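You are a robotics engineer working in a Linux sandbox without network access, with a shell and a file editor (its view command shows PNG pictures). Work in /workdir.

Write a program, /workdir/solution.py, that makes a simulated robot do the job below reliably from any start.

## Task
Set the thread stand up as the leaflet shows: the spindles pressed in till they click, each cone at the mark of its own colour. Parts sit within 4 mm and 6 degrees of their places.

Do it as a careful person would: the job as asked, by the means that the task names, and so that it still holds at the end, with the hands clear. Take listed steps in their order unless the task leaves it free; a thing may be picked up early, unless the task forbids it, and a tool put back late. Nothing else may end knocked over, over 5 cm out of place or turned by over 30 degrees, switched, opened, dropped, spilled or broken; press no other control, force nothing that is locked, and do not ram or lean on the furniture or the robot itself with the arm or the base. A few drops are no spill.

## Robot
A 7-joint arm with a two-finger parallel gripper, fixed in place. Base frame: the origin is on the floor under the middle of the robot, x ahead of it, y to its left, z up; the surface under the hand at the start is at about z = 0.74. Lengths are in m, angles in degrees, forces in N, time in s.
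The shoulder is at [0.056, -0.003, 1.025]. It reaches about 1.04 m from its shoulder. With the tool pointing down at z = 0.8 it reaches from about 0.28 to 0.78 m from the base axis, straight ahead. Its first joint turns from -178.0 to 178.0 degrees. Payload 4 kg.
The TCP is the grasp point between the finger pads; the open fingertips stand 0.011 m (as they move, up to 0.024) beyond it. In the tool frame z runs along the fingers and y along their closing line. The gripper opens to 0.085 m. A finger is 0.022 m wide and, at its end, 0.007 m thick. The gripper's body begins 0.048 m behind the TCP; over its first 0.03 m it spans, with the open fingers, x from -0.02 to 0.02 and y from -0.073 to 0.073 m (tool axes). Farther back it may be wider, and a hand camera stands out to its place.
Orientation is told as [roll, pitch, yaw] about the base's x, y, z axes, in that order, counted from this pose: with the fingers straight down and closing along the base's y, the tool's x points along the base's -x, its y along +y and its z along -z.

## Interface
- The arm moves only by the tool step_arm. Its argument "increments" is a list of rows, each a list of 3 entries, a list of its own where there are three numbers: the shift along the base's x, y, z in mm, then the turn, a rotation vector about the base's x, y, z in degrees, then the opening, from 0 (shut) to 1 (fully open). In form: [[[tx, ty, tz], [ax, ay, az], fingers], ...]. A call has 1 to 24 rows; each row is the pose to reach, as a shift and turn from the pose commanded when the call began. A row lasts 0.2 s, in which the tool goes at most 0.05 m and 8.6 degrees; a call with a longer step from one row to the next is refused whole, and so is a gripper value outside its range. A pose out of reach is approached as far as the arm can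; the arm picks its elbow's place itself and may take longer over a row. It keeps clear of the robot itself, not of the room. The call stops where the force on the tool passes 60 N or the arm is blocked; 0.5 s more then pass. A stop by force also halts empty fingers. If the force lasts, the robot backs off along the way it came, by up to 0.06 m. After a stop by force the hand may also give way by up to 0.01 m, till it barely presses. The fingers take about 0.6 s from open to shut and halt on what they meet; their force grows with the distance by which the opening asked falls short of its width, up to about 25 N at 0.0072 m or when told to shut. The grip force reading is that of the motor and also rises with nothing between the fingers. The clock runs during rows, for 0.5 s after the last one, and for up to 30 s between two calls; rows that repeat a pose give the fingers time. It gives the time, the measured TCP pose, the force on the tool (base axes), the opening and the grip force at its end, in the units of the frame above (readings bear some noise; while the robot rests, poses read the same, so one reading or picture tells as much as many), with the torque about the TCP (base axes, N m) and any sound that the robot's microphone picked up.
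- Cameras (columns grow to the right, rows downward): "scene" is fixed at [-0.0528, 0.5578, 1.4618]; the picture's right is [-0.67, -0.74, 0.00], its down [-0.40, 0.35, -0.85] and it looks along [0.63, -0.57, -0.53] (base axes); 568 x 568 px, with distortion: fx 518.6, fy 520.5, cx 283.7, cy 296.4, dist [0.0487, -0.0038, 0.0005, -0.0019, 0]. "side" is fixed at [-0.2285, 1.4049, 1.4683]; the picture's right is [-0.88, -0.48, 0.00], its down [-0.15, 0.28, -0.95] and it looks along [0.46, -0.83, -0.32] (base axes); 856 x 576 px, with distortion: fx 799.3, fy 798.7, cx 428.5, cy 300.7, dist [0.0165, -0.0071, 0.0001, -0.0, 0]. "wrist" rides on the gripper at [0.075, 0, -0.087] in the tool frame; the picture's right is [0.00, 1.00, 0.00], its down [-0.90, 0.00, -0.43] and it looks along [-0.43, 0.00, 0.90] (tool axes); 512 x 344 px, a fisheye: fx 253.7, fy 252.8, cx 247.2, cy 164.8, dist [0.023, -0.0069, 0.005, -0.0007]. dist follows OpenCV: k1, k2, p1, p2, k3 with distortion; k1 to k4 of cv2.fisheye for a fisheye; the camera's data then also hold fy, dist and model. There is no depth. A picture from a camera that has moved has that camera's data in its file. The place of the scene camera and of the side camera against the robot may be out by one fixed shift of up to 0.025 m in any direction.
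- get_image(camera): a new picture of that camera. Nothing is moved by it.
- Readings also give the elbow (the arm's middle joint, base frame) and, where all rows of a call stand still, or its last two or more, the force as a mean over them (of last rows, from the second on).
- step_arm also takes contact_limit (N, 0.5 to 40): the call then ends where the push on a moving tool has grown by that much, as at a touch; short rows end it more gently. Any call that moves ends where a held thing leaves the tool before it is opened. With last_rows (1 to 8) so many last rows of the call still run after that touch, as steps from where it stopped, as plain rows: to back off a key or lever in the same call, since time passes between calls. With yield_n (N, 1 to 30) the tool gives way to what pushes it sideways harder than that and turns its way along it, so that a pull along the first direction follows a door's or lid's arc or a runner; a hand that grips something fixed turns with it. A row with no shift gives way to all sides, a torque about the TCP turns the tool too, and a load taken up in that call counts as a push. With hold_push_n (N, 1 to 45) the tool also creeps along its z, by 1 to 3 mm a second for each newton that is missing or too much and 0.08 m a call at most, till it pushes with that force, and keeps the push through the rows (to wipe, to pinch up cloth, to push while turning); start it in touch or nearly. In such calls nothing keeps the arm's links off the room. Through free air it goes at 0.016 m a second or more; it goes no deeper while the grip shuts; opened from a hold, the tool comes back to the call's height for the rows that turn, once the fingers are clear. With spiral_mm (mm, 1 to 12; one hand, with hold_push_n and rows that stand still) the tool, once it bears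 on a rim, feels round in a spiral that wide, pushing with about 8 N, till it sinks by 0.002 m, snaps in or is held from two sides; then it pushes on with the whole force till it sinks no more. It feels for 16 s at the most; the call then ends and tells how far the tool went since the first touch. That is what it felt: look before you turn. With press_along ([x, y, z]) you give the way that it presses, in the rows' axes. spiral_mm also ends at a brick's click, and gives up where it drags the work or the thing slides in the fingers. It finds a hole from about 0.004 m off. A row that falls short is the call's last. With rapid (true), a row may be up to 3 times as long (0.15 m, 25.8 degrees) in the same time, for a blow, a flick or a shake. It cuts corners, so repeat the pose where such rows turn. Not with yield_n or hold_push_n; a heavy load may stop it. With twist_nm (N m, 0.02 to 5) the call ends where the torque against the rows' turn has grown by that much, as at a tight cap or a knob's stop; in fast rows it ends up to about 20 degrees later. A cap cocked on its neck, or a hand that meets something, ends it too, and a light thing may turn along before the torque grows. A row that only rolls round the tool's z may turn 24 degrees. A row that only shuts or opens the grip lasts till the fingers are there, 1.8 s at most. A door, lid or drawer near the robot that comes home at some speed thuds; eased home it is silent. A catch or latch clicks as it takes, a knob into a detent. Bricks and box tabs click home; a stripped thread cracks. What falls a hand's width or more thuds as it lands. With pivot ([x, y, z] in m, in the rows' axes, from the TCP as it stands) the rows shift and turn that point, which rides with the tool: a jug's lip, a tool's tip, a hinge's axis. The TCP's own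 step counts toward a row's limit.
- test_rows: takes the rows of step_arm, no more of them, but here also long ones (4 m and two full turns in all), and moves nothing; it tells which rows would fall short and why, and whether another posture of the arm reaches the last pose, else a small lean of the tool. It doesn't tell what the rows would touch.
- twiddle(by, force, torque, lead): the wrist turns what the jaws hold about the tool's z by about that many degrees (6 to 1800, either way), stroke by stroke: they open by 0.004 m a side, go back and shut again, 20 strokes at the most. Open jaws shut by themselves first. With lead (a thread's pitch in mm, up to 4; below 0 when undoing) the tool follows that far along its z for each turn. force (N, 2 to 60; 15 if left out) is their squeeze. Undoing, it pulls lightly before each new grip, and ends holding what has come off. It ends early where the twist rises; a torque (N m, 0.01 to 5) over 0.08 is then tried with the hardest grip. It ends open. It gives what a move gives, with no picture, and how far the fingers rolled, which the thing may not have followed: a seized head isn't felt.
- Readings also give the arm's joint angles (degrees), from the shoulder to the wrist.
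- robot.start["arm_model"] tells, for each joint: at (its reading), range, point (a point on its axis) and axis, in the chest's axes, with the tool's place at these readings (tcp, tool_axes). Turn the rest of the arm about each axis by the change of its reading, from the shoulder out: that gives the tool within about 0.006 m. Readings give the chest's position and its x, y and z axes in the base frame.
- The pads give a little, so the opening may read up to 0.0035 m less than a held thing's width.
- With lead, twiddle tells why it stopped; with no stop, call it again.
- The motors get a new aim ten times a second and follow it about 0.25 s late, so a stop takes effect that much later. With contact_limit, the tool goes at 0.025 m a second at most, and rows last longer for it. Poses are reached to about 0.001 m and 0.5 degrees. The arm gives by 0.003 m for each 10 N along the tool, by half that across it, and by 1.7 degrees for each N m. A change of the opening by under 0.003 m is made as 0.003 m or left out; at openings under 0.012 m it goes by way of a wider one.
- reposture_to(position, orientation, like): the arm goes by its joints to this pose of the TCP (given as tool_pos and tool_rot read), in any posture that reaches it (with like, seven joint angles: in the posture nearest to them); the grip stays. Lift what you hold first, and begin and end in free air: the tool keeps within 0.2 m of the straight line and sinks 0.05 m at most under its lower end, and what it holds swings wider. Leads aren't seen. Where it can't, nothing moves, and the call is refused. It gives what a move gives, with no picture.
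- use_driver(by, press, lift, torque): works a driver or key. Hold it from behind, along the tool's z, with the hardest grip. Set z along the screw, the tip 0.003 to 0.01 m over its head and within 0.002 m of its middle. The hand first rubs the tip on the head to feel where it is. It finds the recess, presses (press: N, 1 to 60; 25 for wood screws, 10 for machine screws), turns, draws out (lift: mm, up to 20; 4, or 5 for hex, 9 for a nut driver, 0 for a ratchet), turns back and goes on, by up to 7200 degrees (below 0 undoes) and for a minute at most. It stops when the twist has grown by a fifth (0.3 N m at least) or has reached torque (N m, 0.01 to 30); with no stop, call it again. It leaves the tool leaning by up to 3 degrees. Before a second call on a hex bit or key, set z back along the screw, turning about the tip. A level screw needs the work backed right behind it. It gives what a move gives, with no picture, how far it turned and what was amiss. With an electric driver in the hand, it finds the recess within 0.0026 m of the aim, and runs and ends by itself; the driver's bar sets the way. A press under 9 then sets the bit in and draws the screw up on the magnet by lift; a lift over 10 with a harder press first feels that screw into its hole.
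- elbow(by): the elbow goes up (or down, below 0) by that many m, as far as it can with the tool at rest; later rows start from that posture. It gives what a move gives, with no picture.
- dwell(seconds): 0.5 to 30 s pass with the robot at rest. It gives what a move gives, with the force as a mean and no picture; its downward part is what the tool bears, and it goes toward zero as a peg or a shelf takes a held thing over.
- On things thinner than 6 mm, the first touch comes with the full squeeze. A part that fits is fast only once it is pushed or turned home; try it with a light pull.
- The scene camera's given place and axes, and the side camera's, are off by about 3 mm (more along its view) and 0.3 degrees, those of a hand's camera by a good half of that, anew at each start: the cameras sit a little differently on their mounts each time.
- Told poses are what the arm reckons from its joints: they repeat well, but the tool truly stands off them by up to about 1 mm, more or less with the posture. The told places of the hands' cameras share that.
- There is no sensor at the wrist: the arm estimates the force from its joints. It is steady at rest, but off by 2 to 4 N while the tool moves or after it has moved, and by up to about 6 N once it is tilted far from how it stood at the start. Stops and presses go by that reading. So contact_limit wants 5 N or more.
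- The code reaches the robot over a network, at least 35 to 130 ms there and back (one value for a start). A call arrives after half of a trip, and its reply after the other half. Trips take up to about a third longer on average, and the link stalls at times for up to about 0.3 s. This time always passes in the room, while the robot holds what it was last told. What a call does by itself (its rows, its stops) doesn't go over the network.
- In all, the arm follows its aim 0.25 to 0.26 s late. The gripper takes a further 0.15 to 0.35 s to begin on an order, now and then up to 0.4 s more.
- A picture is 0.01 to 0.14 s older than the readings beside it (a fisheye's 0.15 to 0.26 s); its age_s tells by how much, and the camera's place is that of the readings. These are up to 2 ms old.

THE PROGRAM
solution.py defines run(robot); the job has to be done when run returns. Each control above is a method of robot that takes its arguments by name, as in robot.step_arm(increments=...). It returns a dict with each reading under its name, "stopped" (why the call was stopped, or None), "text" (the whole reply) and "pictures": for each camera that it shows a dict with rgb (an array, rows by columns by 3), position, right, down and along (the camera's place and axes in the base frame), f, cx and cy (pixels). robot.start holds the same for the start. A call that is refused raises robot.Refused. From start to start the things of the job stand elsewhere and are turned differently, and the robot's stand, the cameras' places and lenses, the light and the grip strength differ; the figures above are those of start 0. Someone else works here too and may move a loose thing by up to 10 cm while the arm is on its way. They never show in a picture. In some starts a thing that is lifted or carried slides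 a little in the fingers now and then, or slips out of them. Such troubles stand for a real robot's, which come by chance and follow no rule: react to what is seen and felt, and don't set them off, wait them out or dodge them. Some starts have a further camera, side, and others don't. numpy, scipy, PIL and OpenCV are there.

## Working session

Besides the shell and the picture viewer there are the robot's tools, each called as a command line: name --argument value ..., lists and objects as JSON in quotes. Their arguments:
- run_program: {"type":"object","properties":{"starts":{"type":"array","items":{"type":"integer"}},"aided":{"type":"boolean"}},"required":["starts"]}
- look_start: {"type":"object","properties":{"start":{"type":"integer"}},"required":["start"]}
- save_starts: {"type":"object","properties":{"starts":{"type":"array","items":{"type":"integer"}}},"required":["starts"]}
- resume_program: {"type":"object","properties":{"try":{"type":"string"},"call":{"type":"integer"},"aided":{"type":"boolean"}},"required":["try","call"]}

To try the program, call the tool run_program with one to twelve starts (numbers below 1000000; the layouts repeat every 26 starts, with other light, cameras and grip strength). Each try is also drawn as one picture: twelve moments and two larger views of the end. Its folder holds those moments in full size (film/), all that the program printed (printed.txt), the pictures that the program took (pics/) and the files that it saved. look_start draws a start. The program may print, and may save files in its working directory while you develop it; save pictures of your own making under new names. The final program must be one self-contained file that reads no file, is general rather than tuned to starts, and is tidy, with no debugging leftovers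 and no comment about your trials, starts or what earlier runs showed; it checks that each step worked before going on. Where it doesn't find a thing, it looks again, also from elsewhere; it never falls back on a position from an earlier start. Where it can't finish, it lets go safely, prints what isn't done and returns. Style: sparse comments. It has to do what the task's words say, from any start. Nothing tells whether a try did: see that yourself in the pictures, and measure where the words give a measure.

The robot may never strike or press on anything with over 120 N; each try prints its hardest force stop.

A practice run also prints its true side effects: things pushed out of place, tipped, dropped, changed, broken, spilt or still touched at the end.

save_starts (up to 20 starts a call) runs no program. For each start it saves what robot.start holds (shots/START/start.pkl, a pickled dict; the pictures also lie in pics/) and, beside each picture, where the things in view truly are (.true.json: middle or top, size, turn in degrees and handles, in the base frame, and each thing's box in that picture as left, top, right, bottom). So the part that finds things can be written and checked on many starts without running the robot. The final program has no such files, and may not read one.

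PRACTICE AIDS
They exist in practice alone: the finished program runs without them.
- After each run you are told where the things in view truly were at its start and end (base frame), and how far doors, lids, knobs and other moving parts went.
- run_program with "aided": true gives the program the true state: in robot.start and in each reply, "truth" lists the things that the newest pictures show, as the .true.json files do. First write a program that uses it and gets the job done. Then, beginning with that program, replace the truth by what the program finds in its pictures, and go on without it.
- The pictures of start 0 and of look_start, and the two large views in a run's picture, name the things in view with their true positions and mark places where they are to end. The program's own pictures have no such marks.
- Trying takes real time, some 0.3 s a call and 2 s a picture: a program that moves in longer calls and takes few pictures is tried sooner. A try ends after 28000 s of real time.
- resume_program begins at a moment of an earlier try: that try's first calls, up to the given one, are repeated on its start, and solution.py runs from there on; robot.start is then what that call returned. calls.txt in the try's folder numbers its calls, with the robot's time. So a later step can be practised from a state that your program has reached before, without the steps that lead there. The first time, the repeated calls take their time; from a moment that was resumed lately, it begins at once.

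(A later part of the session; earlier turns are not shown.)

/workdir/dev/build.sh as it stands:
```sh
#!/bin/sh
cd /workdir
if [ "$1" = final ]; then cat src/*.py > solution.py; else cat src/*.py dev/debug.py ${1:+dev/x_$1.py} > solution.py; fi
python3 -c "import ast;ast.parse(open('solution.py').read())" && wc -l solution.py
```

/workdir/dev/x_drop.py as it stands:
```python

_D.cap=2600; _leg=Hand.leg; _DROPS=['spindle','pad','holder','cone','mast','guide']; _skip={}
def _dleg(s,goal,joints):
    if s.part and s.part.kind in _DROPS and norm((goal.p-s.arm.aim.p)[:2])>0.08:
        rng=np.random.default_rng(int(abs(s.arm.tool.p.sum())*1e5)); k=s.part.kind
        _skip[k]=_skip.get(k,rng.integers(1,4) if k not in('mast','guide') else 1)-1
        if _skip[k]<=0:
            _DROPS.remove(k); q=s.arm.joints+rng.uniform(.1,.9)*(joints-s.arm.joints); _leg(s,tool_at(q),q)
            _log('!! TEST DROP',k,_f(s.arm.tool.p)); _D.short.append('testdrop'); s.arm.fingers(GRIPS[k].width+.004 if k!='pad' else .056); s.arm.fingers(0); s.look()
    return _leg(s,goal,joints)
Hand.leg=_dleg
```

```bash
cd /workdir && for r in 014_start40 015_start19; do echo $r; grep -n -m30 -E "detect|== search|calib" runs/$r/log.txt | head -24 | cut -c1-150; done; cat dev/brief.sh; cat dev/show.py; cat dev/lib.py
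```

```text
014_start40
14:calib 6 -3.1,2.9,1.5,1.5,4.6,3.0 base 617.1,-3.6,740.0 -0.29 sup 0.61 None
39:calib 12 -0.7,0.3,-1.0,-1.1,6.0,-0.6 base 614.4,0.1,740.7 -0.05 sup 0.63 782.9,-3.9,744.8
40:  detect yellow cone None
41:  detect pink cone at 753.2,104.5,763.8 tilt 96.6 head -103 ERR 0.2,1.5,1.8 truetilt 95
42:  detect teal cone at 716.7,301.9,798.3 tilt 0.6 ERR 0.7,-0.1,-1.7 truetilt 0
43:  detect holder at 644.4,339.1,768.5 tilt 0.1 ERR 1.4,0.1,0.5 truetilt 0
44:  detect holder at 630.6,501.4,762.7 tilt 0.1 ERR 0.6,0.4,0.7 truetilt 0
45:  detect holder at 505.2,62.8,763.6 tilt 0.1 ERR 1.2,-0.2,1.6 truetilt 0
46:  detect pad at 548.1,420.1,758.3 tilt 3.7 ERR 1.1,1.1,0.3 truetilt 0
47:  detect pad at 532.5,341.3,755.0 tilt 7.8 ERR 2.5,0.3,-3.0 truetilt 0
48:  detect pad at 515.6,262.8,755.5 tilt 7.7 ERR 1.6,-0.2,-2.5 truetilt 0
49:  detect guide at 596.0,-352.1,758.8 tilt 0.4 yaw 8.3 ERR 0.0,-0.1,0.8 truetilt 0 trueyaw 8.0
50:  detect mast at 673.9,-279.1,871.8 tilt 0.3 yaw 6.4 ERR -1.1,0.9,0.8 truetilt 0 trueyaw 8.0
51:  detect spindle None
52:  detect spindle at 515.0,-292.8,792.4 tilt 0.0 ERR -0.0,0.2,-0.6 truetilt 0
53:  detect spindle at 525.5,-361.9,793.7 tilt 0.2 ERR 0.5,0.1,0.7 truetilt 0
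54:== search yellow cone call 37
64:  detect yellow cone at 734.7,383.7,798.7 tilt 0.4 ERR 1.7,3.7,-1.3 truetilt 0
65:  detect spindle None
66:== search spindle call 45
74:  detect spindle at 537.2,-431.5,791.7 tilt 0.1 ERR 1.2,0.5,-1.3 truetilt 0
390:== search holder call 260
398:  detect holder at 518.7,119.0,761.1 tilt 0.1 ERR 2.7,1.0,-0.9 truetilt 0
681:== search guide call 447
015_start19
15:calib 6 2.1,0.6,-2.1,-0.0,-1.5,1.7 base 613.3,-149.0,739.9 -0.04 sup 0.59 None
31:calib 12 1.3,0.7,-1.7,-1.8,-0.2,2.2 base 614.7,-149.6,739.6 -0.06 sup 0.66 777.9,-149.3,745.2
32:  detect yellow cone at 734.3,229.6,799.0 tilt 0.6 ERR 1.3,-0.4,-1.0 truetilt 0
33:  detect pink cone at 709.6,65.9,799.6 tilt 0.2 ERR 0.6,0.9,-0.4 truetilt 0
34:  detect teal cone at 716.9,152.0,799.6 tilt 0.6 ERR 0.9,0.0,-0.4 truetilt 0
35:  detect holder at 554.8,380.2,764.9 tilt 3.7 ERR -0.2,-1.8,2.9 truetilt 0
36:  detect holder at 619.3,172.8,767.8 tilt 0.3 ERR 1.3,-0.2,-0.2 truetilt 0
37:  detect holder at 485.3,-41.7,760.3 tilt 0.1 ERR 1.3,1.3,-1.7 truetilt 0
38:  detect pad at 514.8,113.5,756.6 tilt 1.5 ERR 0.8,0.5,-1.4 truetilt 0
39:  detect pad at 531.3,191.4,757.5 tilt 1.4 ERR 1.3,0.4,-0.5 truetilt 0
40:  detect pad at 546.1,268.4,760.8 tilt 2.5 ERR -0.9,-1.6,2.8 truetilt 0
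41:  detect guide at 584.1,-482.6,757.0 tilt 0.3 yaw 8.9 ERR 0.1,-0.6,-1.0 truetilt 0 trueyaw 9.0
42:  detect mast at 665.5,-412.8,869.8 tilt 0.4 yaw -18.1 ERR 3.5,-3.8,-1.2 truetilt 0 trueyaw 9.0
43:  detect spindle None
44:  detect spindle at 525.0,-563.3,793.1 tilt 0.1 ERR 1.0,-1.3,0.1 truetilt 0
45:  detect spindle at 502.6,-424.4,790.9 tilt 0.1 ERR 0.6,-0.4,-2.1 truetilt 0
46:== search spindle call 29
56:  detect spindle at 514.7,-492.6,792.5 tilt 0.5 ERR 1.7,0.4,-0.5 truetilt 0
110:== search spindle call 70
118:  detect spindle at 652.1,-49.9,762.4 tilt 90.1 head 22 ERR 1.1,0.1,-1.6 truetilt 90
205:== search spindle call 133
213:  detect spindle at 650.2,-48.2,763.8 tilt 91.0 head 22 ERR -0.8,1.8,-0.2 truetilt 90
248:== search spindle call 162
256:  detect spindle at 471.8,-148.3,743.3 tilt 88.7 head 72 ERR -3.2,0.7,-0.7 truetilt 90
#!/bin/sh
# brief.sh run from to : log without plain moves
sed -n "${2:-1},${3:-99999}p" /workdir/runs/$1/log.txt | grep -v -E "^ +pic|^  base True" | grep -v -E "^ +#[0-9]+ .*gap [0-9.]+ *(dq [0-9])? *$" | sed -E 's/stopped in row [0-9]+: the force on the tool changed.*/TOUCH/; s/\{.contact_limit.: ([0-9]+)\}/cl\1/; s/^ +/ /; s/truetilt/tt/; s/foot moved/fm/; s/ len [0-9,]+//' | cut -c1-150
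# show.py run scale ncols n1 n2 ... ; n<0: without overlay
from lib import *
run,sc,nc=sys.argv[1],float(sys.argv[2]),int(sys.argv[3]); ims=[]
for n in map(int,sys.argv[4:]):
    v=rv(run,abs(n)); ims.append(draw(v,items_of(v) if n>0 else [],sc))
grid(ims,nc)
import glob,pickle,sys,os,time
for _f in sorted(glob.glob('/workdir/src/*.py')): exec(compile(open(_f).read(),_f,'exec'))
np.set_printoptions(precision=2,suppress=True,linewidth=170)
def rpy(r): return Rotation.from_euler('xyz',r,degrees=True).as_matrix()@TOOL_DOWN
def loadv(f,lens):
    p=pickle.load(open(f,'rb')); v=View(p,lens,Pose(p['tool_pos'],rpy(p['tool_rot'])),p.get('gap',0.085)); v.name=os.path.basename(f)[:-4]; v.truth=[t for t in (p.get('truth') or []) if 'centre' in t]; return v
def startv(i,lens):
    s=pickle.load(open(f'/workdir/shots/{i}/start.pkl','rb')); return View(s['pictures']['wrist'],lens,Pose(s['tool_pos'],rpy(s['tool_rot'])),s['finger_gap'])
def img(v,sc=1): 
    return cv2.resize(np.clip(v.rgb/v.level*170,0,255).astype(np.uint8)[...,::-1].copy(),None,fx=sc,fy=sc,interpolation=cv2.INTER_CUBIC)
def grid(ims,nc,f='/workdir/v/a.png'):
    H=max(i.shape[0] for i in ims); W=max(i.shape[1] for i in ims)
    ims=[cv2.copyMakeBorder(i,0,H-i.shape[0],0,W-i.shape[1],0) for i in ims]
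    while len(ims)%nc: ims.append(np.zeros_like(ims[0]))
    cv2.imwrite(f,np.vstack([np.hstack(ims[r:r+nc]) for r in range(0,len(ims),nc)]))
def draw(v,items,sc=2,crop=None,screens=()):
    im=img(v,sc); U=[]
    for sh,po in items:
        P,uv,ac,ln,pa=outline(sh,po,v,screens); U.append(uv)
        for q,p in zip(uv,pa): cv2.circle(im,tuple(np.round(((q+0.5)*sc-0.5)*16).astype(int)),12,(255,0,0) if p=='crease' else (0,255,0),-1,cv2.LINE_AA,4)
    if crop:
        U=np.vstack(U); c=((U.min(0)+U.max(0))/2*sc).astype(int) if len(U) else np.array([256,172])*sc; w,h=crop
        x=int(np.clip(c[0]-w//2,0,im.shape[1]-w)); y=int(np.clip(c[1]-h//2,0,im.shape[0]-h)); im=im[y:y+h,x:x+w].copy()
    cv2.putText(im,getattr(v,'name',''),(3,14),0,0.5,(0,0,255),1)
    return im
def lens_for(st):
    L=Lens(); d=pickle.load(open('/workdir/dev/lens.pk','rb'))[st]; L.mount,L.balance=d[0].copy(),d[1].copy(); return L,Pose(*d[2])
NAMES={'spool spindle':'spindle','felt pad':'pad','cone holder':'holder','guide mast':'mast','thread guide':'guide','pink thread cone':'cone','teal thread cone':'cone','yellow thread cone':'cone'}
HEIGHT=dict(spindle=.094,pad=.006,holder=.045,mast=.25,guide=.024,cone=.108)
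def tpose(t):
    k=NAMES[t['name']]; R=rot_z(t.get('yaw',0)+90); p=np.array(t['centre'],float)-[0,0,HEIGHT[k]/2]
    if k=='guide': p=p+R@[0.0285,0,0]
    return Pose(p,R)
STARTS=(0,1,2,3,4,5,9,14)
KINDS=['spindle']*3+['pad']*3+['holder']*3+['cone']*3+['mast','guide']
def grasp_cases(kind,sts=STARTS,tags='abc'):
    for st in sts:
        L,b=lens_for(st)
        for f in sorted(glob.glob(f'/workdir/runs/007_start{st}/??_?c.pkl')):
            n=int(os.path.basename(f)[:2])
            if KINDS[n]!=kind: continue
            V=[loadv(f[:-5]+t+'.pkl',L) for t in tags]; c=loadv(f,L); 
            T=[t for t in c.truth if NAMES.get(t['name'])==kind]
            if not T: continue
            t=min(T,key=lambda t:norm(np.array(t['centre'])[:2]-c.tool.p[:2]))
            if t.get('tilt',0)>3: continue
            for v in V: v.name=f'{st}/'+v.name
            yield [t['name'].split()[0] if kind=='cone' else 'pink',tpose(t),V,L]
_S={'base':BASE,'spindle':SPINDLE,'pad':PAD,'holder':HOLDER,'mast':MAST,'guide':guide_shape(COLOURS),**{c:cone_shape(c) for c in COLOURS}}
def make(kind,col='pink'): return _S[col if kind=='cone' else kind]
def _P(x): return None if x is None else Pose(*x)
def rv(run,n,lens=None):
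    """view n of a run made with dev/debug.py"""
    d=pickle.load(open(f'/workdir/runs/{run}/v{n:03d}.pkl','rb'))
    if lens is None: lens=Lens(); lens.mount,lens.balance=d['mount'].copy(),d['balance'].copy()
    v=View(d,lens,Pose(d['tool_pos'],d['tool_R']),d['gap']); v.name=f'v{n:03d}'; v.truth=d['truth']; return v
def bench_of(v):
    d=v.shot; B=Bench(); B.base,B.leaflet,B.colours=_P(d['base']),_P(d['leaflet']),COLOURS
    for k,c,p in d['parts']: P=Part(k,make(k,c),c); P.pose=_P(p); B.parts.append(P)
    B.mounted={Seat(*s):B.parts[i] for s,i in d['mounted'].items()}; return B
def items_of(v):
    B=bench_of(v); it=B.things(); h=v.shot['held']
    if h: it.append((B.parts[h[0]].shape,v.tool@_P(h[1])))
    return it
```

```bash
cd /workdir && sed -i 's/GRIPS\[k\].width+.004 if k!=.pad. else .056/GRIPS[k].width+.012/' dev/x_drop.py && grep -c "width+.012" dev/x_drop.py && dev/build.sh drop
```

```text
1
1806 solution.py
```

run_program --starts '[11,16,19,21]' --aided true

```text
start 11: the program ran to its end; ended at 1079 s after 734 calls; force stops 0; side effects: none; picture: runs/016_start11/film.png
truly, at the start (base frame, m): guide mast middle [0.69, -0.351, 0.871], turned -97.0 degrees; thread guide middle [0.595, -0.4, 0.758], turned -97.0 degrees; felt pad middle [0.547, 0.37, 0.758], turned -102.0 degrees; cone holder middle [0.531, 0.48, 0.762], turned 109.0 degrees; teal thread cone middle [0.716, 0.252, 0.8], turned -102.0 degrees; felt pad middle [0.53, 0.291, 0.758], turned -102.0 degrees; cone holder middle [0.617, 0.478, 0.762], turned -13.0 degrees; pink thread cone middle [0.699, 0.174, 0.8], turned -102.0 degrees; felt pad middle [0.514, 0.213, 0.758], turned -102.0 degrees; cone holder middle [0.602, 0.194, 0.768], turned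 -102.0 degrees; yellow thread cone middle [0.733, 0.33, 0.8], turned -102.0 degrees; spool spindle middle [0.532, -0.322, 0.793], turned -97.0 degrees; spool spindle middle [0.524, -0.391, 0.793], turned -97.0 degrees; spool spindle middle [0.516, -0.461, 0.793], turned -97.0 degrees; cone tray middle [0.633, 0.27, 0.752], turned -102.0 degrees
truly, at the end (base frame, m): guide mast middle [0.656, -0.061, 0.885], turned -74.0 degrees; thread guide middle [0.626, -0.069, 1.003], turned -74.0 degrees; felt pad middle [0.573, 0.019, 0.763], turned -152.0 degrees; cone holder middle [0.6, -0.077, 0.788], turned 56.0 degrees; teal thread cone middle [0.576, 0.02, 0.82], turned 90.0 degrees; felt pad middle [0.6, -0.077, 0.763], turned -110.0 degrees; cone holder middle [0.628, -0.173, 0.788], turned -58.0 degrees; pink thread cone middle [0.599, -0.077, 0.82], turned -123.0 degrees; felt pad middle [0.629, -0.174, 0.763], turned -174.0 degrees; cone holder middle [0.574, 0.02, 0.788], turned 19.0 degrees; yellow thread cone middle [0.627, -0.172, 0.82], turned -126.0 degrees; spool spindle middle [0.628, -0.173, 0.793], turned -119.0 degrees; spool spindle middle [0.574, 0.019, 0.793], turned -30.0 degrees; spool spindle middle [0.601, -0.077, 0.793], turned -41.0 degrees; thread stand base middle [0.614, -0.073, 0.763], turned -74.0 degrees
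Trying again: the spindle slipped from the fingers.
Trying again: the pad slipped from the fingers.
Trying again: the holder slipped from the fingers.
Trying again: the teal cone slipped from the fingers.
Trying again: the mast slipped from the fingers.
Trying again: the mast does not sit right.
Trying again: the guide slipped from the fingers.
The thread stand is set up.
t 1078.4 pics 223 cpu 158 {'testdrop': 6, 'search': 7, 'park': 2, 'spiral': 1}

start 16: the program ran to its end; ended at 901 s after 598 calls; force stops 0; side effects: none; picture: runs/016_start16/film.png
truly, at the start (base frame, m): guide mast middle [0.657, -0.299, 0.871], turned -79.0 degrees; thread guide middle [0.581, -0.375, 0.758], turned -79.0 degrees; felt pad middle [0.547, 0.37, 0.758], turned -102.0 degrees; cone holder middle [0.562, 0.464, 0.762], turned 97.0 degrees; teal thread cone middle [0.716, 0.252, 0.8], turned -102.0 degrees; felt pad middle [0.53, 0.291, 0.758], turned -102.0 degrees; cone holder middle [0.67, 0.472, 0.762], turned 101.0 degrees; pink thread cone middle [0.699, 0.174, 0.8], turned -102.0 degrees; felt pad middle [0.514, 0.213, 0.758], turned -102.0 degrees; cone holder middle [0.512, 0.053, 0.762], turned -10.0 degrees; yellow thread cone middle [0.733, 0.33, 0.8], turned -102.0 degrees; spool spindle middle [0.498, -0.319, 0.793], turned -79.0 degrees; spool spindle middle [0.511, -0.388, 0.793], turned -79.0 degrees; spool spindle middle [0.524, -0.457, 0.793], turned -79.0 degrees
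truly, at the end (base frame, m): guide mast middle [0.671, -0.05, 0.885], turned -90.0 degrees; thread guide middle [0.64, -0.05, 1.003], turned -90.0 degrees; felt pad middle [0.614, -0.05, 0.763], turned -145.0 degrees; cone holder middle [0.614, -0.05, 0.788], turned 47.0 degrees; teal thread cone middle [0.614, 0.051, 0.82], turned -112.0 degrees; felt pad middle [0.614, 0.05, 0.763], turned -160.0 degrees; cone holder middle [0.614, 0.051, 0.788], turned 121.0 degrees; pink thread cone middle [0.614, -0.05, 0.82], turned -82.0 degrees; felt pad middle [0.614, -0.15, 0.763], turned -142.0 degrees; cone holder middle [0.614, -0.15, 0.788], turned -51.0 degrees; yellow thread cone middle [0.614, -0.15, 0.82], turned -142.0 degrees; spool spindle middle [0.614, 0.05, 0.793], turned -40.0 degrees; spool spindle middle [0.614, -0.05, 0.793], turned -39.0 degrees; spool spindle middle [0.614, -0.15, 0.793], turned -44.0 degrees; thread stand base middle [0.628, -0.05, 0.763], turned -90.0 degrees
Trying again: the spindle slipped from the fingers.
Trying again: the pad slipped from the fingers.
Trying again: the holder slipped from the fingers.
Trying again: the pink cone slipped from the fingers.
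Trying again: the mast slipped from the fingers.
Trying again: the guide slipped from the fingers.
The thread stand is set up.
t 900.8 pics 192 cpu 151 {'testdrop': 6, 'search': 6, 'park': 1}

start 19: the program ran to its end; ended at 1181 s after 697 calls; force stops 0; side effects: none; picture: runs/016_start19/film.png
truly, at the start (base frame, m): guide mast middle [0.662, -0.409, 0.871], turned -81.0 degrees; thread guide middle [0.584, -0.482, 0.758], turned -81.0 degrees; felt pad middle [0.547, 0.27, 0.758], turned -102.0 degrees; cone holder middle [0.555, 0.382, 0.762], turned -24.0 degrees; teal thread cone middle [0.716, 0.152, 0.8], turned -102.0 degrees; felt pad middle [0.53, 0.191, 0.758], turned -102.0 degrees; cone holder middle [0.618, 0.173, 0.768], turned -102.0 degrees; pink thread cone middle [0.709, 0.065, 0.8], turned 135.0 degrees; felt pad middle [0.514, 0.113, 0.758], turned -102.0 degrees; cone holder middle [0.484, -0.043, 0.762], turned 18.0 degrees; yellow thread cone middle [0.733, 0.23, 0.8], turned -102.0 degrees; spool spindle middle [0.502, -0.424, 0.793], turned -81.0 degrees; spool spindle middle [0.513, -0.493, 0.793], turned -81.0 degrees; spool spindle middle [0.524, -0.562, 0.793], turned -81.0 degrees; thread stand base middle [0.628, -0.15, 0.763], turned -90.0 degrees
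truly, at the end (base frame, m): guide mast middle [0.662, -0.408, 0.871], turned -81.0 degrees; thread guide middle [0.584, -0.482, 0.758], turned -81.0 degrees; felt pad middle [0.614, -0.15, 0.763], turned -146.0 degrees; cone holder middle [0.614, -0.15, 0.788], turned -74.0 degrees; teal thread cone middle [0.716, 0.152, 0.8], turned -102.0 degrees; felt pad middle [0.613, -0.25, 0.763], turned -168.0 degrees; cone holder middle [0.614, -0.251, 0.788], turned -162.0 degrees; pink thread cone middle [0.709, 0.065, 0.8], turned 135.0 degrees; felt pad middle [0.614, -0.05, 0.763], turned -41.0 degrees; cone holder middle [0.225, -0.151, 0.753], turned 54.0 degrees; yellow thread cone middle [0.733, 0.23, 0.8], turned -102.0 degrees; spool spindle middle [0.614, -0.25, 0.793], turned -79.0 degrees; spool spindle middle [0.614, -0.05, 0.793], turned -41.0 degrees; spool spindle middle [0.614, -0.15, 0.793], turned -44.0 degrees
Trying again: the spindle at the teal mark does not sit right.
Trying again: the spindle does not come free.
Trying again: the pad slipped from the fingers.
Trying again: the holder slipped from the fingers.
Trying again: the holder is nowhere to be seen.
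Trying again: the holder is not where it was seen.
Trying again: the holder is not where it was seen.
Giving up: the holder is nowhere to be seen.
Not done: holder at the teal mark, cone at the yellow mark, cone at the pink mark, cone at the teal mark, mast, guide.
t 1181.1 pics 262 cpu 305 {'testdrop': 3, 'spiral': 1, 'search': 6, 'park': 1}

start 21: the program ran to its end; ended at 1103 s after 707 calls; force stops 0; side effects: none; picture: runs/016_start21/film.png
truly, at the start (base frame, m): guide mast middle [0.665, -0.366, 0.871], turned -77.0 degrees; thread guide middle [0.592, -0.443, 0.758], turned -77.0 degrees; felt pad middle [0.547, 0.319, 0.758], turned -102.0 degrees; cone holder middle [0.626, 0.437, 0.762], turned -55.0 degrees; teal thread cone middle [0.716, 0.202, 0.8], turned -102.0 degrees; felt pad middle [0.53, 0.241, 0.758], turned -102.0 degrees; cone holder middle [0.635, 0.324, 0.768], turned 32.0 degrees; pink thread cone middle [0.699, 0.123, 0.8], turned -102.0 degrees; felt pad middle [0.514, 0.163, 0.758], turned -102.0 degrees; cone holder middle [0.563, 0.136, 0.768], turned -85.0 degrees; yellow thread cone middle [0.733, 0.28, 0.8], turned -102.0 degrees; spool spindle middle [0.506, -0.391, 0.793], turned -77.0 degrees; spool spindle middle [0.522, -0.459, 0.793], turned -77.0 degrees; spool spindle middle [0.537, -0.527, 0.793], turned -77.0 degrees
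truly, at the end (base frame, m): guide mast middle [0.674, -0.1, 0.885], turned -90.0 degrees; thread guide middle [0.488, -0.352, 0.763], turned -76.0 degrees; felt pad middle [0.614, -0.1, 0.763], turned -156.0 degrees; cone holder middle [0.614, -0.201, 0.788], turned -114.0 degrees; teal thread cone middle [0.614, -0.001, 0.82], turned -99.0 degrees; felt pad middle [0.614, -0.2, 0.763], turned -152.0 degrees; cone holder middle [0.614, 0.0, 0.788], turned 2.0 degrees; pink thread cone middle [0.615, -0.1, 0.82], turned -132.0 degrees; felt pad middle [0.614, 0.0, 0.763], turned -107.0 degrees; cone holder middle [0.614, -0.101, 0.788], turned 100.0 degrees; yellow thread cone middle [0.614, -0.201, 0.82], turned -152.0 degrees; spool spindle middle [0.614, 0.0, 0.793], turned -38.0 degrees; spool spindle middle [0.614, -0.2, 0.793], turned -40.0 degrees; spool spindle middle [0.614, -0.1, 0.793], turned -47.0 degrees; spindle tray middle [0.619, -0.438, 0.76], turned -77.0 degrees; thread stand base middle [0.628, -0.1, 0.763], turned -90.0 degrees
Trying again: the spindle slipped from the fingers.
Trying again: the pad slipped from the fingers.
Trying again: the pad slipped from the fingers.
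Trying again: the pad slipped from the fingers.
Trying again: the holder slipped from the fingers.
Trying again: the holder is not where it was seen.
Trying again: the teal cone slipped from the fingers.
Trying again: the mast slipped from the fingers.
Trying again: the guide slipped from the fingers.
Trying again: the guide cannot be gripped where it is.
Trying again: the guide cannot be gripped where it is.
Trying again: the guide cannot be gripped where it is.
Trying again: the guide cannot be gripped where it is.
Trying again: the guide cannot be gripped where it is.
Trying again: the guide cannot be gripped where it is.
Trying again: the guide cannot be gripped where it is.
Trying again: the guide cannot be gripped where it is.
Trying again: the guide cannot be gripped where it is.
Trying again: the guide cannot be gripped where it is.
Trying again: the guide cannot be gripped where it is.
Trying again: the guide cannot be gripped where it is.
Giving up: the guide cannot be gripped where it is.
Not done: guide.
t 1103.0 pics 221 cpu 164 {'testdrop': 6, 'search': 21}
```

```bash
cd /workdir && grep -n -E "^  base|== |!! " runs/016_start11/log.txt | awk '{ if ($2=="base") {k=$4" "$5; split($4,a,","); y=$5; if ((y-py)^2>0.5 || (a[2]-pa)^2>2) print; py=y; pa=a[2]} else print }' | cut -c1-120 | head -70
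```

```text
56:== mount spindle ('spindle', 2) try 1 t 94.1 call 39
74:!! TEST DROP spindle 594.1,-190.2,873.4
84:!! SETBACK the spindle slipped from the fingers call 59
86:== search spindle call 60
95:== mount spindle ('spindle', 2) try 2 t 159.9 call 67
111:== park call 78
119:== mount spindle ('spindle', 2) try 1 t 196.5 call 83
139:  base True 613.4,-50.0,740.2 0.02 sup 0.79 len 959
155:== mount spindle ('spindle', 1) try 1 t 243.3 call 107
188:== mount spindle ('spindle', 0) try 3 t 268.1 call 128
228:== mount pad ('pad', 0) try 1 t 306.1 call 156
250:!! TEST DROP pad 601.4,-8.0,901.0
256:!! SETBACK the pad slipped from the fingers call 177
258:== search pad call 178
267:== mount pad ('pad', 0) try 2 t 352.8 call 185
318:== mount pad ('pad', 1) try 1 t 391.6 call 218
373:== mount pad ('pad', 2) try 1 t 438.7 call 254
424:== mount holder ('holder', 0) try 1 t 485.2 call 287
442:!! TEST DROP holder 625.6,-84.7,915.5
448:!! SETBACK the holder slipped from the fingers call 304
450:== search holder call 305
459:== mount holder ('holder', 2) try 2 t 514.8 call 312
480:== park call 328
491:== mount holder ('holder', 0) try 1 t 561.1 call 336
539:  base True 600.2,-77.4,740.8 15.84 sup 0.78 len 1003
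556:== mount holder ('holder', 1) try 1 t 620.7 call 378
594:== mount holder ('holder', 2) try 3 t 651.0 call 402
635:== mount pink cone ('cone', 1) try 1 t 688.9 call 428
673:== mount teal cone ('cone', 2) try 1 t 722.3 call 452
690:!! TEST DROP cone 695.9,185.0,914.3
696:!! SETBACK the teal cone slipped from the fingers call 468
698:== search teal cone call 469
707:== mount yellow cone ('cone', 0) try 1 t 752.8 call 476
743:== mount teal cone ('cone', 2) try 2 t 784.2 call 498
784:== mount mast ('mast', None) try 1 t 825.0 call 525
804:!! TEST DROP mast 697.6,-212.5,1043.4
810:!! SETBACK the mast slipped from the fingers call 544
812:== search mast call 545
822:== mount mast ('mast', None) try 2 t 863.9 call 552
933:!! SETBACK the mast does not sit right call 634
934:== search mast call 634
943:== mount mast ('mast', None) try 3 t 958.2 call 641
991:== mount guide ('guide', None) try 1 t 994.7 call 671
1010:!! TEST DROP guide 498.1,-317.3,828.2
1016:!! SETBACK the guide slipped from the fingers call 689
1018:== search guide call 690
1027:== mount guide ('guide', None) try 2 t 1026.8 call 697
1072:== inspect call 726
1086:== let_go call 734
```

```bash
cd /workdir && grep -n -E "== |!! |detect" runs/016_start19/log.txt | sed -n 16,80p | cut -c1-140; grep -n -E "== |!! |detect" runs/016_start21/log.txt | sed -n 16,75p | cut -c1-140
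```

```text
66:!! TEST DROP spindle 614.1,-127.6,867.9
102:!! SETBACK the spindle at the teal mark does not sit right call 66
104:== search spindle call 67
112:  detect spindle at 650.6,-33.5,763.7 tilt 90.0 head 19 ERR -0.4,0.5,-0.3 truetilt 90
113:== mount spindle ('spindle', 0) try 2 t 164.8 call 74
131:!! SETBACK the spindle does not come free call 88
133:== mount spindle ('spindle', 0) try 3 t 202.6 call 89
149:== park call 100
158:== mount spindle ('spindle', 2) try 1 t 231.2 call 106
189:== mount spindle ('spindle', 1) try 1 t 254.7 call 125
226:== mount spindle ('spindle', 0) try 4 t 283.8 call 150
265:== mount pad ('pad', 0) try 1 t 322.4 call 177
287:!! TEST DROP pad 593.5,-242.7,881.1
293:!! SETBACK the pad slipped from the fingers call 198
295:== search pad call 199
303:  detect pad at 582.6,-234.9,761.3 tilt 1.9 ERR 0.6,0.1,-1.7 truetilt 180
304:== mount pad ('pad', 2) try 2 t 369.3 call 206
354:== mount pad ('pad', 0) try 1 t 403.8 call 238
405:== mount pad ('pad', 1) try 1 t 449.9 call 271
457:== mount holder ('holder', 0) try 1 t 495.7 call 305
475:!! TEST DROP holder 594.2,-241.0,904.7
481:!! SETBACK the holder slipped from the fingers call 322
483:== search holder call 323
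491:  detect holder None
505:  detect holder None
512:  detect holder None
520:  detect holder None
527:  detect holder None
534:  detect holder None
541:  detect holder None
554:  detect holder None
563:  detect holder None
573:  detect holder None
580:  detect holder None
587:  detect holder None
596:  detect holder None
603:  detect holder None
617:  detect holder None
618:!! SETBACK the holder is nowhere to be seen call 434
619:== search holder call 434
627:  detect holder None
641:  detect holder None
649:  detect holder at 608.6,162.4,762.0 tilt 97.0 head 172 ERR -9.4,-9.6,-6.0 truetilt 0
650:== mount holder ('holder', 0) try 1 t 754.5 call 460
687:== mount holder ('holder', 1) try 1 t 787.9 call 483
724:== mount holder ('holder', 2) try 2 t 817.4 call 506
734:!! SETBACK the holder is not where it was seen call 513
736:== search holder call 514
745:  detect holder None
759:  detect holder None
766:  detect holder None
773:  detect holder None
781:  detect holder None
788:  detect holder None
795:  detect holder None
804:  detect holder at 649.6,-273.6,774.1 tilt 90.9 head -35 ERR 35.6,-22.6,-13.9 truetilt 0
805:== mount holder ('holder', 2) try 3 t 939.7 call 572
814:!! SETBACK the holder is not where it was seen call 578
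816:== search holder call 579
828:  detect holder None
842:  detect holder None
849:  detect holder None
860:  detect holder None
867:  detect holder None
874:  detect holder None
91:== mount spindle ('spindle', 1) try 1 t 158.6 call 62
110:!! TEST DROP spindle 553.0,-411.2,876.9
116:!! SETBACK the spindle slipped from the fingers call 80
118:== search spindle call 81
126:  detect spindle at 550.7,-412.1,793.1 tilt 0.1 ERR -1.3,-2.1,0.1 truetilt 0
127:== mount spindle ('spindle', 1) try 1 t 191.7 call 88
160:== mount spindle ('spindle', 0) try 2 t 226.0 call 109
193:== mount pad ('pad', 0) try 1 t 251.4 call 130
214:!! TEST DROP pad 714.8,49.3,921.3
220:!! SETBACK the pad slipped from the fingers call 150
222:== search pad call 151
231:  detect pad at 724.0,41.1,745.6 tilt 2.3 ERR -1.0,-1.9,2.6 truetilt 0
232:== mount pad ('pad', 0) try 1 t 308.2 call 159
283:== mount pad ('pad', 1) try 1 t 357.2 call 192
334:!! SETBACK the pad slipped from the fingers call 226
336:== search pad call 227
344:  detect pad at 614.5,-101.8,763.2 tilt 1.0 ERR 0.5,-1.8,0.2 truetilt 0
345:== mount pad ('pad', 1) try 2 t 406.2 call 234
347:== mount pad ('pad', 2) try 2 t 406.2 call 234
377:!! SETBACK the pad slipped from the fingers call 259
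379:== search pad call 260
391:  detect pad at 724.6,41.2,744.2 tilt 1.0 ERR -0.4,-1.8,1.2 truetilt 0
392:== mount pad ('pad', 2) try 3 t 471.0 call 271
444:== mount holder ('holder', 0) try 1 t 510.2 call 305
462:!! TEST DROP holder 606.5,0.9,916.0
468:!! SETBACK the holder slipped from the fingers call 322
470:== search holder call 323
478:  detect holder at 488.1,93.0,753.2 tilt 94.5 head 150 ERR 0.1,-1.0,0.2 truetilt 95
479:== mount holder ('holder', 0) try 1 t 541.5 call 330
487:!! SETBACK the holder is not where it was seen call 335
489:== search holder call 336
497:  detect holder at 557.3,280.0,768.7 tilt 0.1 ERR 0.3,-1.0,0.7 truetilt 0
498:== mount holder ('holder', 0) try 1 t 560.8 call 343
538:== mount holder ('holder', 1) try 2 t 598.2 call 369
585:== mount holder ('holder', 2) try 2 t 655.8 call 402
623:== mount pink cone ('cone', 1) try 1 t 691.4 call 426
660:== mount teal cone ('cone', 2) try 1 t 720.8 call 449
678:!! TEST DROP cone 690.9,119.2,941.7
684:!! SETBACK the teal cone slipped from the fingers call 466
686:== search teal cone call 467
694:  detect teal cone at 693.8,120.4,799.5 tilt 0.4 ERR 0.8,-1.6,-0.5 truetilt 0
695:== mount yellow cone ('cone', 0) try 1 t 754.4 call 474
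733:== mount teal cone ('cone', 2) try 2 t 787.6 call 498
770:== mount mast ('mast', None) try 1 t 817.2 call 521
787:!! TEST DROP mast 680.1,-132.5,1042.9
793:!! SETBACK the mast slipped from the fingers call 537
795:== search mast call 538
804:  detect mast at 679.0,-132.1,884.4 tilt 0.2 yaw -1.5 ERR 0.0,-2.1,-0.6 truetilt 0 trueyaw -1.0
805:== mount mast ('mast', None) try 2 t 846.4 call 545
843:== mount guide ('guide', None) try 1 t 880.8 call 569
863:!! TEST DROP guide 501.2,-350.6,829.3
869:!! SETBACK the guide slipped from the fingers call 588
871:== search guide call 589
879:  detect guide at 486.7,-353.9,764.0 tilt 2.1 yaw 14.3 ERR -1.3,-1.9,1.0 truetilt 3 trueyaw 14.0
880:== mount guide ('guide', None) try 2 t 919.6 call 596
882:!! SETBACK the guide cannot be gripped where it is call 597
884:== search guide call 598
892:  detect guide at 486.3,-354.0,763.2 tilt 2.1 yaw 14.3 ERR -1.7,-2.0,0.2 truetilt 3 trueyaw 14.0
893:== mount guide ('guide', None) try 3 t 934.3 call 605
895:!! SETBACK the guide cannot be gripped where it is call 606
```

```bash
cd /workdir && sed -n 491,556p runs/016_start11/log.txt | cut -c1-175; echo; dev/brief.sh 016_start11 822 945
```

```text
== mount holder ('holder', 0) try 1 t 561.1 call 336
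      #337 t562 step 473.7,-45.2,813.9 r 0,2,83 F 1,-1,-0 gap 48.0    
 plan holder lean 15 h 0.028 at 614.8,474.0,765.9 tilt 4.8 ERR -2.2,-4.0,3.9 truetilt 0
      #338 t565 repo 502.7,153.7,831.1 r -6,-7,67 F 1,-2,1 gap 48.0    dq 3
      #339 t568 repo 436.6,359.0,857.3 r 0,-20,50 F 1,-1,-0 gap 48.0    dq 3
      #340 t570 repo 581.7,496.2,856.8 r 0,-20,50 F 1,-1,0 gap 48.0    dq 1
    pic v103 #341
      #342 t572 step 612.2,471.1,832.0 r 0,-20,50 F 1,-1,-0 gap 48.0    
    pic v104 #343
  track holder proof 0.75 by 0.74,0.79 len 232,264 at 616.4,475.9,762.7 tilt 0.0 ERR -0.6,-2.1,0.7 truetilt 0 
      #344 t573 step 614.8,473.1,828.8 r -0,-15,50 F 1,-1,0 gap 48.0    
      #345 t575 step 614.5,473.8,778.6 r 0,-15,50 F 0,-0,2 gap 48.0 {'contact_limit': 8}   
    pic v105 #346
  track holder proof 0.66 by 0.56,0.70,0.67 len 233,266,351 at 615.9,475.7,763.7 tilt 0.5 ERR -1.1,-2.3,1.7 truetilt 0 
      #347 t577 step 614.6,473.9,779.1 r -0,-15,50 F 0,0,2 gap 28.4    
      #348 t579 step 615.0,474.1,828.5 r -0,-15,50 F 1,0,0 gap 28.4    
    pic v106 #349
  load True sup 0.76 foot moved -0.8,-0.3,1.0 at 617.4,476.3,812.4 tilt 0.2 ERR -0.6,-0.7,0.4 truetilt 0 foot 617.4,476.4,789.9
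      #350 t580 step 614.6,473.6,868.9 r -0,-15,50 F 0,0,1 gap 28.4    
      #351 t582 repo 528.0,369.7,875.8 r 1,-15,45 F 1,0,0 gap 28.4    dq 2
      #352 t585 repo 379.3,272.1,869.2 r -0,-15,50 F 1,-0,1 gap 28.4    dq 2
      #353 t588 repo 465.2,-110.8,904.2 r -0,-15,10 F 1,1,0 gap 28.4    dq 3
      #354 t590 repo 611.0,-150.6,903.8 r -0,-15,10 F -0,-0,0 gap 28.4    dq 3
    pic v107 #355
  load True sup 0.65 foot moved -1.3,-0.9,1.1 at 614.6,-150.9,887.7 tilt 0.3 ERR -0.4,-0.9,0.7 truetilt 0 foot 614.8,-150.9,865.2
  base False 613.6,-50.4,740.2 0.02 sup 0.06 len 1031
      #356 t593 repo 275.5,-406.5,1070.6 r 0,-12,-47 F 1,1,0 gap 28.4    dq 1
    pic v108 #357
  load True sup 0.70 foot moved -1.7,-0.8,1.0 at 277.0,-409.2,1054.5 tilt 2.8 ERR -1.0,-0.2,1.5 truetilt 3 foot 276.4,-408.3,1032.0
      #358 t595 repo 402.3,-307.3,1069.5 r 0,-12,-27 F -0,-1,1 gap 28.4    dq 1
    pic v109 #359
  load True sup 0.58 foot moved -1.6,-0.8,0.8 at 404.5,-309.4,1053.6 tilt 3.0 ERR -1.5,-0.4,0.6 truetilt 3 foot 403.6,-308.7,1031.1
      #360 t596 repo 486.5,-172.0,1070.0 r 0,-12,-7 F 1,-1,-0 gap 28.4    dq 1
    pic v110 #361
  load True sup 0.67 foot moved -1.2,-0.7,1.1 at 489.1,-173.1,1053.7 tilt 2.8 ERR -0.9,-1.1,0.7 truetilt 3 foot 488.1,-172.9,1031.2
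      #362 t598 repo 519.6,0.6,1070.1 r 0,-12,15 F -0,-2,-0 gap 28.4    dq 1
    pic v111 #363
  load True sup 0.64 foot moved -1.1,-0.8,1.2 at 522.5,0.5,1053.7 tilt 2.6 ERR -0.5,-0.5,0.7 truetilt 3 foot 521.5,0.3,1031.3
      #364 t600 repo 492.2,157.9,1069.6 r 0,-12,35 F 1,-1,-1 gap 28.4    dq 1
    pic v112 #365
  load True sup 0.69 foot moved -0.7,-0.3,1.0 at 494.2,158.8,1053.3 tilt 3.0 ERR -0.8,-1.2,0.3 truetilt 3 foot 493.1,158.3,1030.9
      #366 t602 repo 411.9,296.0,1069.8 r 0,-12,55 F 0,-1,0 gap 28.4    dq 0
    pic v113 #367
  load True sup 0.76 foot moved -0.8,-0.4,1.1 at 413.5,297.5,1053.4 tilt 3.0 ERR -0.5,-1.5,0.4 truetilt 3 foot 412.7,296.6,1030.9
  base False 613.6,-50.4,740.2 0.02 sup 0.06 len 298,499,615,665,539,120
      #368 t609 repo 624.0,-172.5,904.1 r 0,-15,6 F 1,-0,-0 gap 28.4    dq 3
    pic v114 #369
  load True sup 0.69 foot moved -1.4,-0.7,0.8 at 627.6,-172.9,888.3 tilt 0.2 ERR -0.4,-0.9,1.3 truetilt 0 foot 627.7,-172.9,865.8
  base True 600.2,-77.4,740.8 15.84 sup 0.78 len 1003
      #370 t610 step 623.7,-173.4,885.5 r 0,-15,6 F 1,-0,1 gap 28.4    
    pic v115 #371
  load True sup 0.62 foot moved -1.3,-0.9,0.8 at 627.3,-174.1,869.7 tilt 0.2 ERR -0.7,-1.1,0.7 truetilt 0 foot 627.3,-174.0,847.2
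  base True 600.1,-77.6,741.1 15.86 sup 0.79 len 988,1036
      #372 t612 step 624.0,-173.5,883.8 r 0,-15,6 F 1,-1,2 gap 28.4    
 sink from entry 627.5,-173.8,841.1
      #373 t616 step 623.9,-173.4,805.2 r -0,-15,6 F 2,-1,4 gap 28.4 {'contact_limit': 6}   
 sink True short -0.2
      #374 t618 step 623.8,-173.4,803.3 r -0,-15,6 F -0,-1,1 gap 48.0    
      #375 t620 step 624.1,-173.2,902.6 r -0,-15,6 F 0,-1,0 gap 48.0    
    pic v116 #376
      #377 t621 step 619.1,-133.0,927.1 r -0,-15,6 F 0,-1,1 gap 48.0    
    pic v117 #378
  base True 600.3,-77.3,741.1 15.85 sup 0.76 len 1040,1026
  track holder proof 0.42 by 0.41,0.46 len 180,160 at 628.3,-173.8,787.4 tilt 0.2 ERR 0.3,-0.8,-0.6 truetilt 0 
 done Seat(kind='holder', slot=0) True clicked False
== mount holder ('holder', 1) try 1 t 620.7 call 378

== mount mast ('mast', None) try 2 t 863.9 call 552
 plan mast lean 20 h 0.23 at 698.8,-215.5,864.9 tilt 0.1 yaw 2.9 ERR -0.2,-0.5,-0.1 tt 0 trueyaw 3.0
 track mast proof 0.37 by 0.33,0.50 at 701.1,-215.5,862.4 tilt 0.1 yaw 5.1 ERR 2.1,-0.5,-2.6 tt 0 trueyaw 3.0 
 #559 t876 step 700.7,-215.7,971.4 r 0,-20,5 F 0,-1,2 gap 36.3 cl8   
 track mast proof 0.43 by 0.25,0.44,0.51 at 699.4,-215.1,865.4 tilt 0.3 yaw 7.4 ERR 0.4,-0.1,0.4 tt 0 trueyaw 3.0 
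 load True sup 0.48 fm 0.7,-0.7,0.1 at 699.2,-215.7,924.3 tilt 0.2 yaw 4.8 ERR -0.8,-0.7,0.3 tt 0 trueyaw 5.0 foot 698.9,-215.4,799.3
 load True sup 0.51 fm 1.0,-0.9,-0.2 at 658.4,-60.6,938.2 tilt 0.2 yaw 16.2 ERR -0.6,-0.6,0.2 tt 0 trueyaw 16.0 foot 657.9,-60.8,813.2
 load True sup 0.52 fm 9.0,-1.1,-3.1 at 653.3,-61.4,917.9 tilt 2.4 yaw 16.0 ERR -3.7,-2.4,-0.1 tt 0 trueyaw 16.0 foot 648.2,-63.0,793.0
 sink from entry 657.9,-60.5,787.5
 #570 t885 step 656.2,-60.8,1018.9 r 0,-22,16 F 1,-1,2 gap 12.1 cl6  TOUCH
 #571 t886 step 656.1,-60.8,1018.8 r 0,-22,16 F 0,-1,2 gap 12.1 cl6  TOUCH
 #574 t890 step 658.4,-59.9,1018.8 r 0,-22,16 F 1,-2,1 gap 12.1 cl6  TOUCH
 #575 t891 step 658.9,-59.7,1018.8 r 0,-22,16 F 1,-1,1 gap 12.1 cl6  TOUCH
 #578 t894 step 654.1,-60.7,1018.7 r 0,-22,16 F 0,-0,2 gap 12.1 cl6  TOUCH
 #579 t895 step 654.4,-59.9,1018.3 r -0,-23,16 F 0,-1,-1 gap 12.1 cl6  TOUCH
 #582 t898 step 656.0,-58.9,1018.6 r 0,-22,16 F 2,-2,1 gap 12.1 cl6  TOUCH
 #583 t899 step 656.4,-58.9,1018.5 r 0,-22,16 F 0,-1,2 gap 12.1 cl6  TOUCH
 #586 t902 step 656.2,-61.9,1018.1 r 0,-22,16 F 1,-2,1 gap 12.1 cl6  TOUCH
 #587 t904 step 656.7,-61.7,1018.0 r 0,-22,16 F 1,-1,2 gap 12.1 cl6  TOUCH
 sink False short 25.6
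 load True sup 0.54 fm 9.6,-0.1,-5.1 at 656.7,-60.4,939.1 tilt 0.4 yaw 16.1 ERR 1.7,-0.4,1.1 tt 2 trueyaw 16.0 foot 656.0,-59.7,814.1
 load True sup 0.54 fm 11.7,-0.3,-5.9 at 656.2,-61.3,918.4 tilt 0.5 yaw 16.0 ERR 0.2,-0.3,0.4 tt 2 trueyaw 16.0 foot 655.2,-61.7,793.4
 sink from entry 658.0,-60.9,787.6
 #594 t910 step 655.9,-60.1,1017.9 r -0,-23,16 F 1,-2,2 gap 12.1 cl6  TOUCH
 #595 t911 step 656.8,-60.4,1017.9 r -0,-23,16 F 0,-2,1 gap 12.1 cl6  TOUCH
 #598 t914 step 659.2,-60.6,1017.6 r -0,-23,16 F 1,-2,1 gap 12.1 cl6  TOUCH
 #599 t915 step 658.7,-60.5,1017.5 r -0,-24,16 F 1,-1,1 gap 12.1 cl6  TOUCH
 #602 t918 step 655.6,-60.5,1017.7 r -0,-23,16 F 2,-2,2 gap 12.1 cl6  TOUCH
 #603 t919 step 655.4,-60.3,1017.6 r -0,-23,16 F 1,-1,1 gap 12.1 cl6  TOUCH
 #606 t922 step 656.8,-58.5,1017.5 r 0,-23,16 F 2,-0,0 gap 12.1 cl6  TOUCH
 #607 t923 step 656.9,-58.5,1017.4 r 0,-23,16 F 1,-0,1 gap 12.1 cl6  TOUCH
 #610 t926 step 656.9,-62.1,1017.2 r -0,-23,16 F 1,-2,1 gap 12.1 cl6  TOUCH
 #611 t928 step 657.3,-62.0,1017.0 r -0,-23,16 F 1,-1,1 gap 12.1 cl6  TOUCH
 sink False short 26.0
 load True sup 0.50 fm 17.2,-0.7,-6.6 at 654.6,-60.9,935.9 tilt 1.3 yaw 15.6 ERR 3.6,0.1,-2.1 tt 6 trueyaw 16.0 foot 651.8,-61.3,810.9
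 load True sup 0.51 fm 18.1,-0.1,-10.4 at 655.3,-60.8,921.7 tilt 0.9 yaw 15.7 ERR 3.3,0.2,0.7 tt 5 trueyaw 16.0 foot 653.4,-61.1,796.7
 sink from entry 657.5,-60.4,787.6
 #618 t933 step 656.0,-59.4,1017.0 r -0,-25,16 F 0,0,2 gap 12.1 cl6  TOUCH
 #619 t934 step 656.3,-59.8,1016.7 r -0,-25,16 F 1,-1,1 gap 12.1 cl6  TOUCH
 #622 t938 step 657.9,-59.6,1016.6 r -0,-25,16 F 1,-0,1 gap 12.1 cl6  TOUCH
 #623 t938 step 658.4,-59.4,1016.4 r -0,-25,16 F 1,-0,1 gap 12.1 cl6  TOUCH
 #626 t943 step 654.5,-60.0,989.4 r -0,-25,16 F 1,-1,2 gap 12.1 cl6  TOUCH
 sink True short -0.1
 track mast proof 0.12 by 0.20,0.09 at 657.2,-61.2,885.5 tilt 4.2 yaw 17.0 ERR -20.8,-7.2,8.5 tt 25 trueyaw 16.0 LOST
 track mast proof 0.53 by 0.59,0.51 at 673.4,-56.4,863.6 tilt 24.9 yaw 12.1 head 15 ERR -4.6,-2.4,-13.4 tt 25 trueyaw 16.0 
 track mast proof 0.15 by 0.29,0.10 at 661.1,-55.6,887.3 tilt 4.2 yaw 17.0 ERR -16.9,-1.6,10.3 tt 25 trueyaw 16.0 LOST
 track mast proof 0.20 by 0.47,0.10 at 671.3,-55.0,877.1 tilt 7.1 yaw 16.2 ERR -6.7,-1.0,0.1 tt 25 trueyaw 16.0 LOST
!! SETBACK the mast does not sit right call 634
== search mast call 634
 detect mast at 706.4,-48.5,869.6 tilt 3.9 yaw 7.6 ERR 28.4,5.5,-7.4 tt 25 trueyaw 16.0
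== mount mast ('mast', None) try 3 t 958.2 call 641
 plan mast lean 20 h 0.23 at 706.4,-48.5,869.6 tilt 3.9 yaw 7.6 ERR 28.4,5.5,-7.4 tt 25 trueyaw 16.0
```

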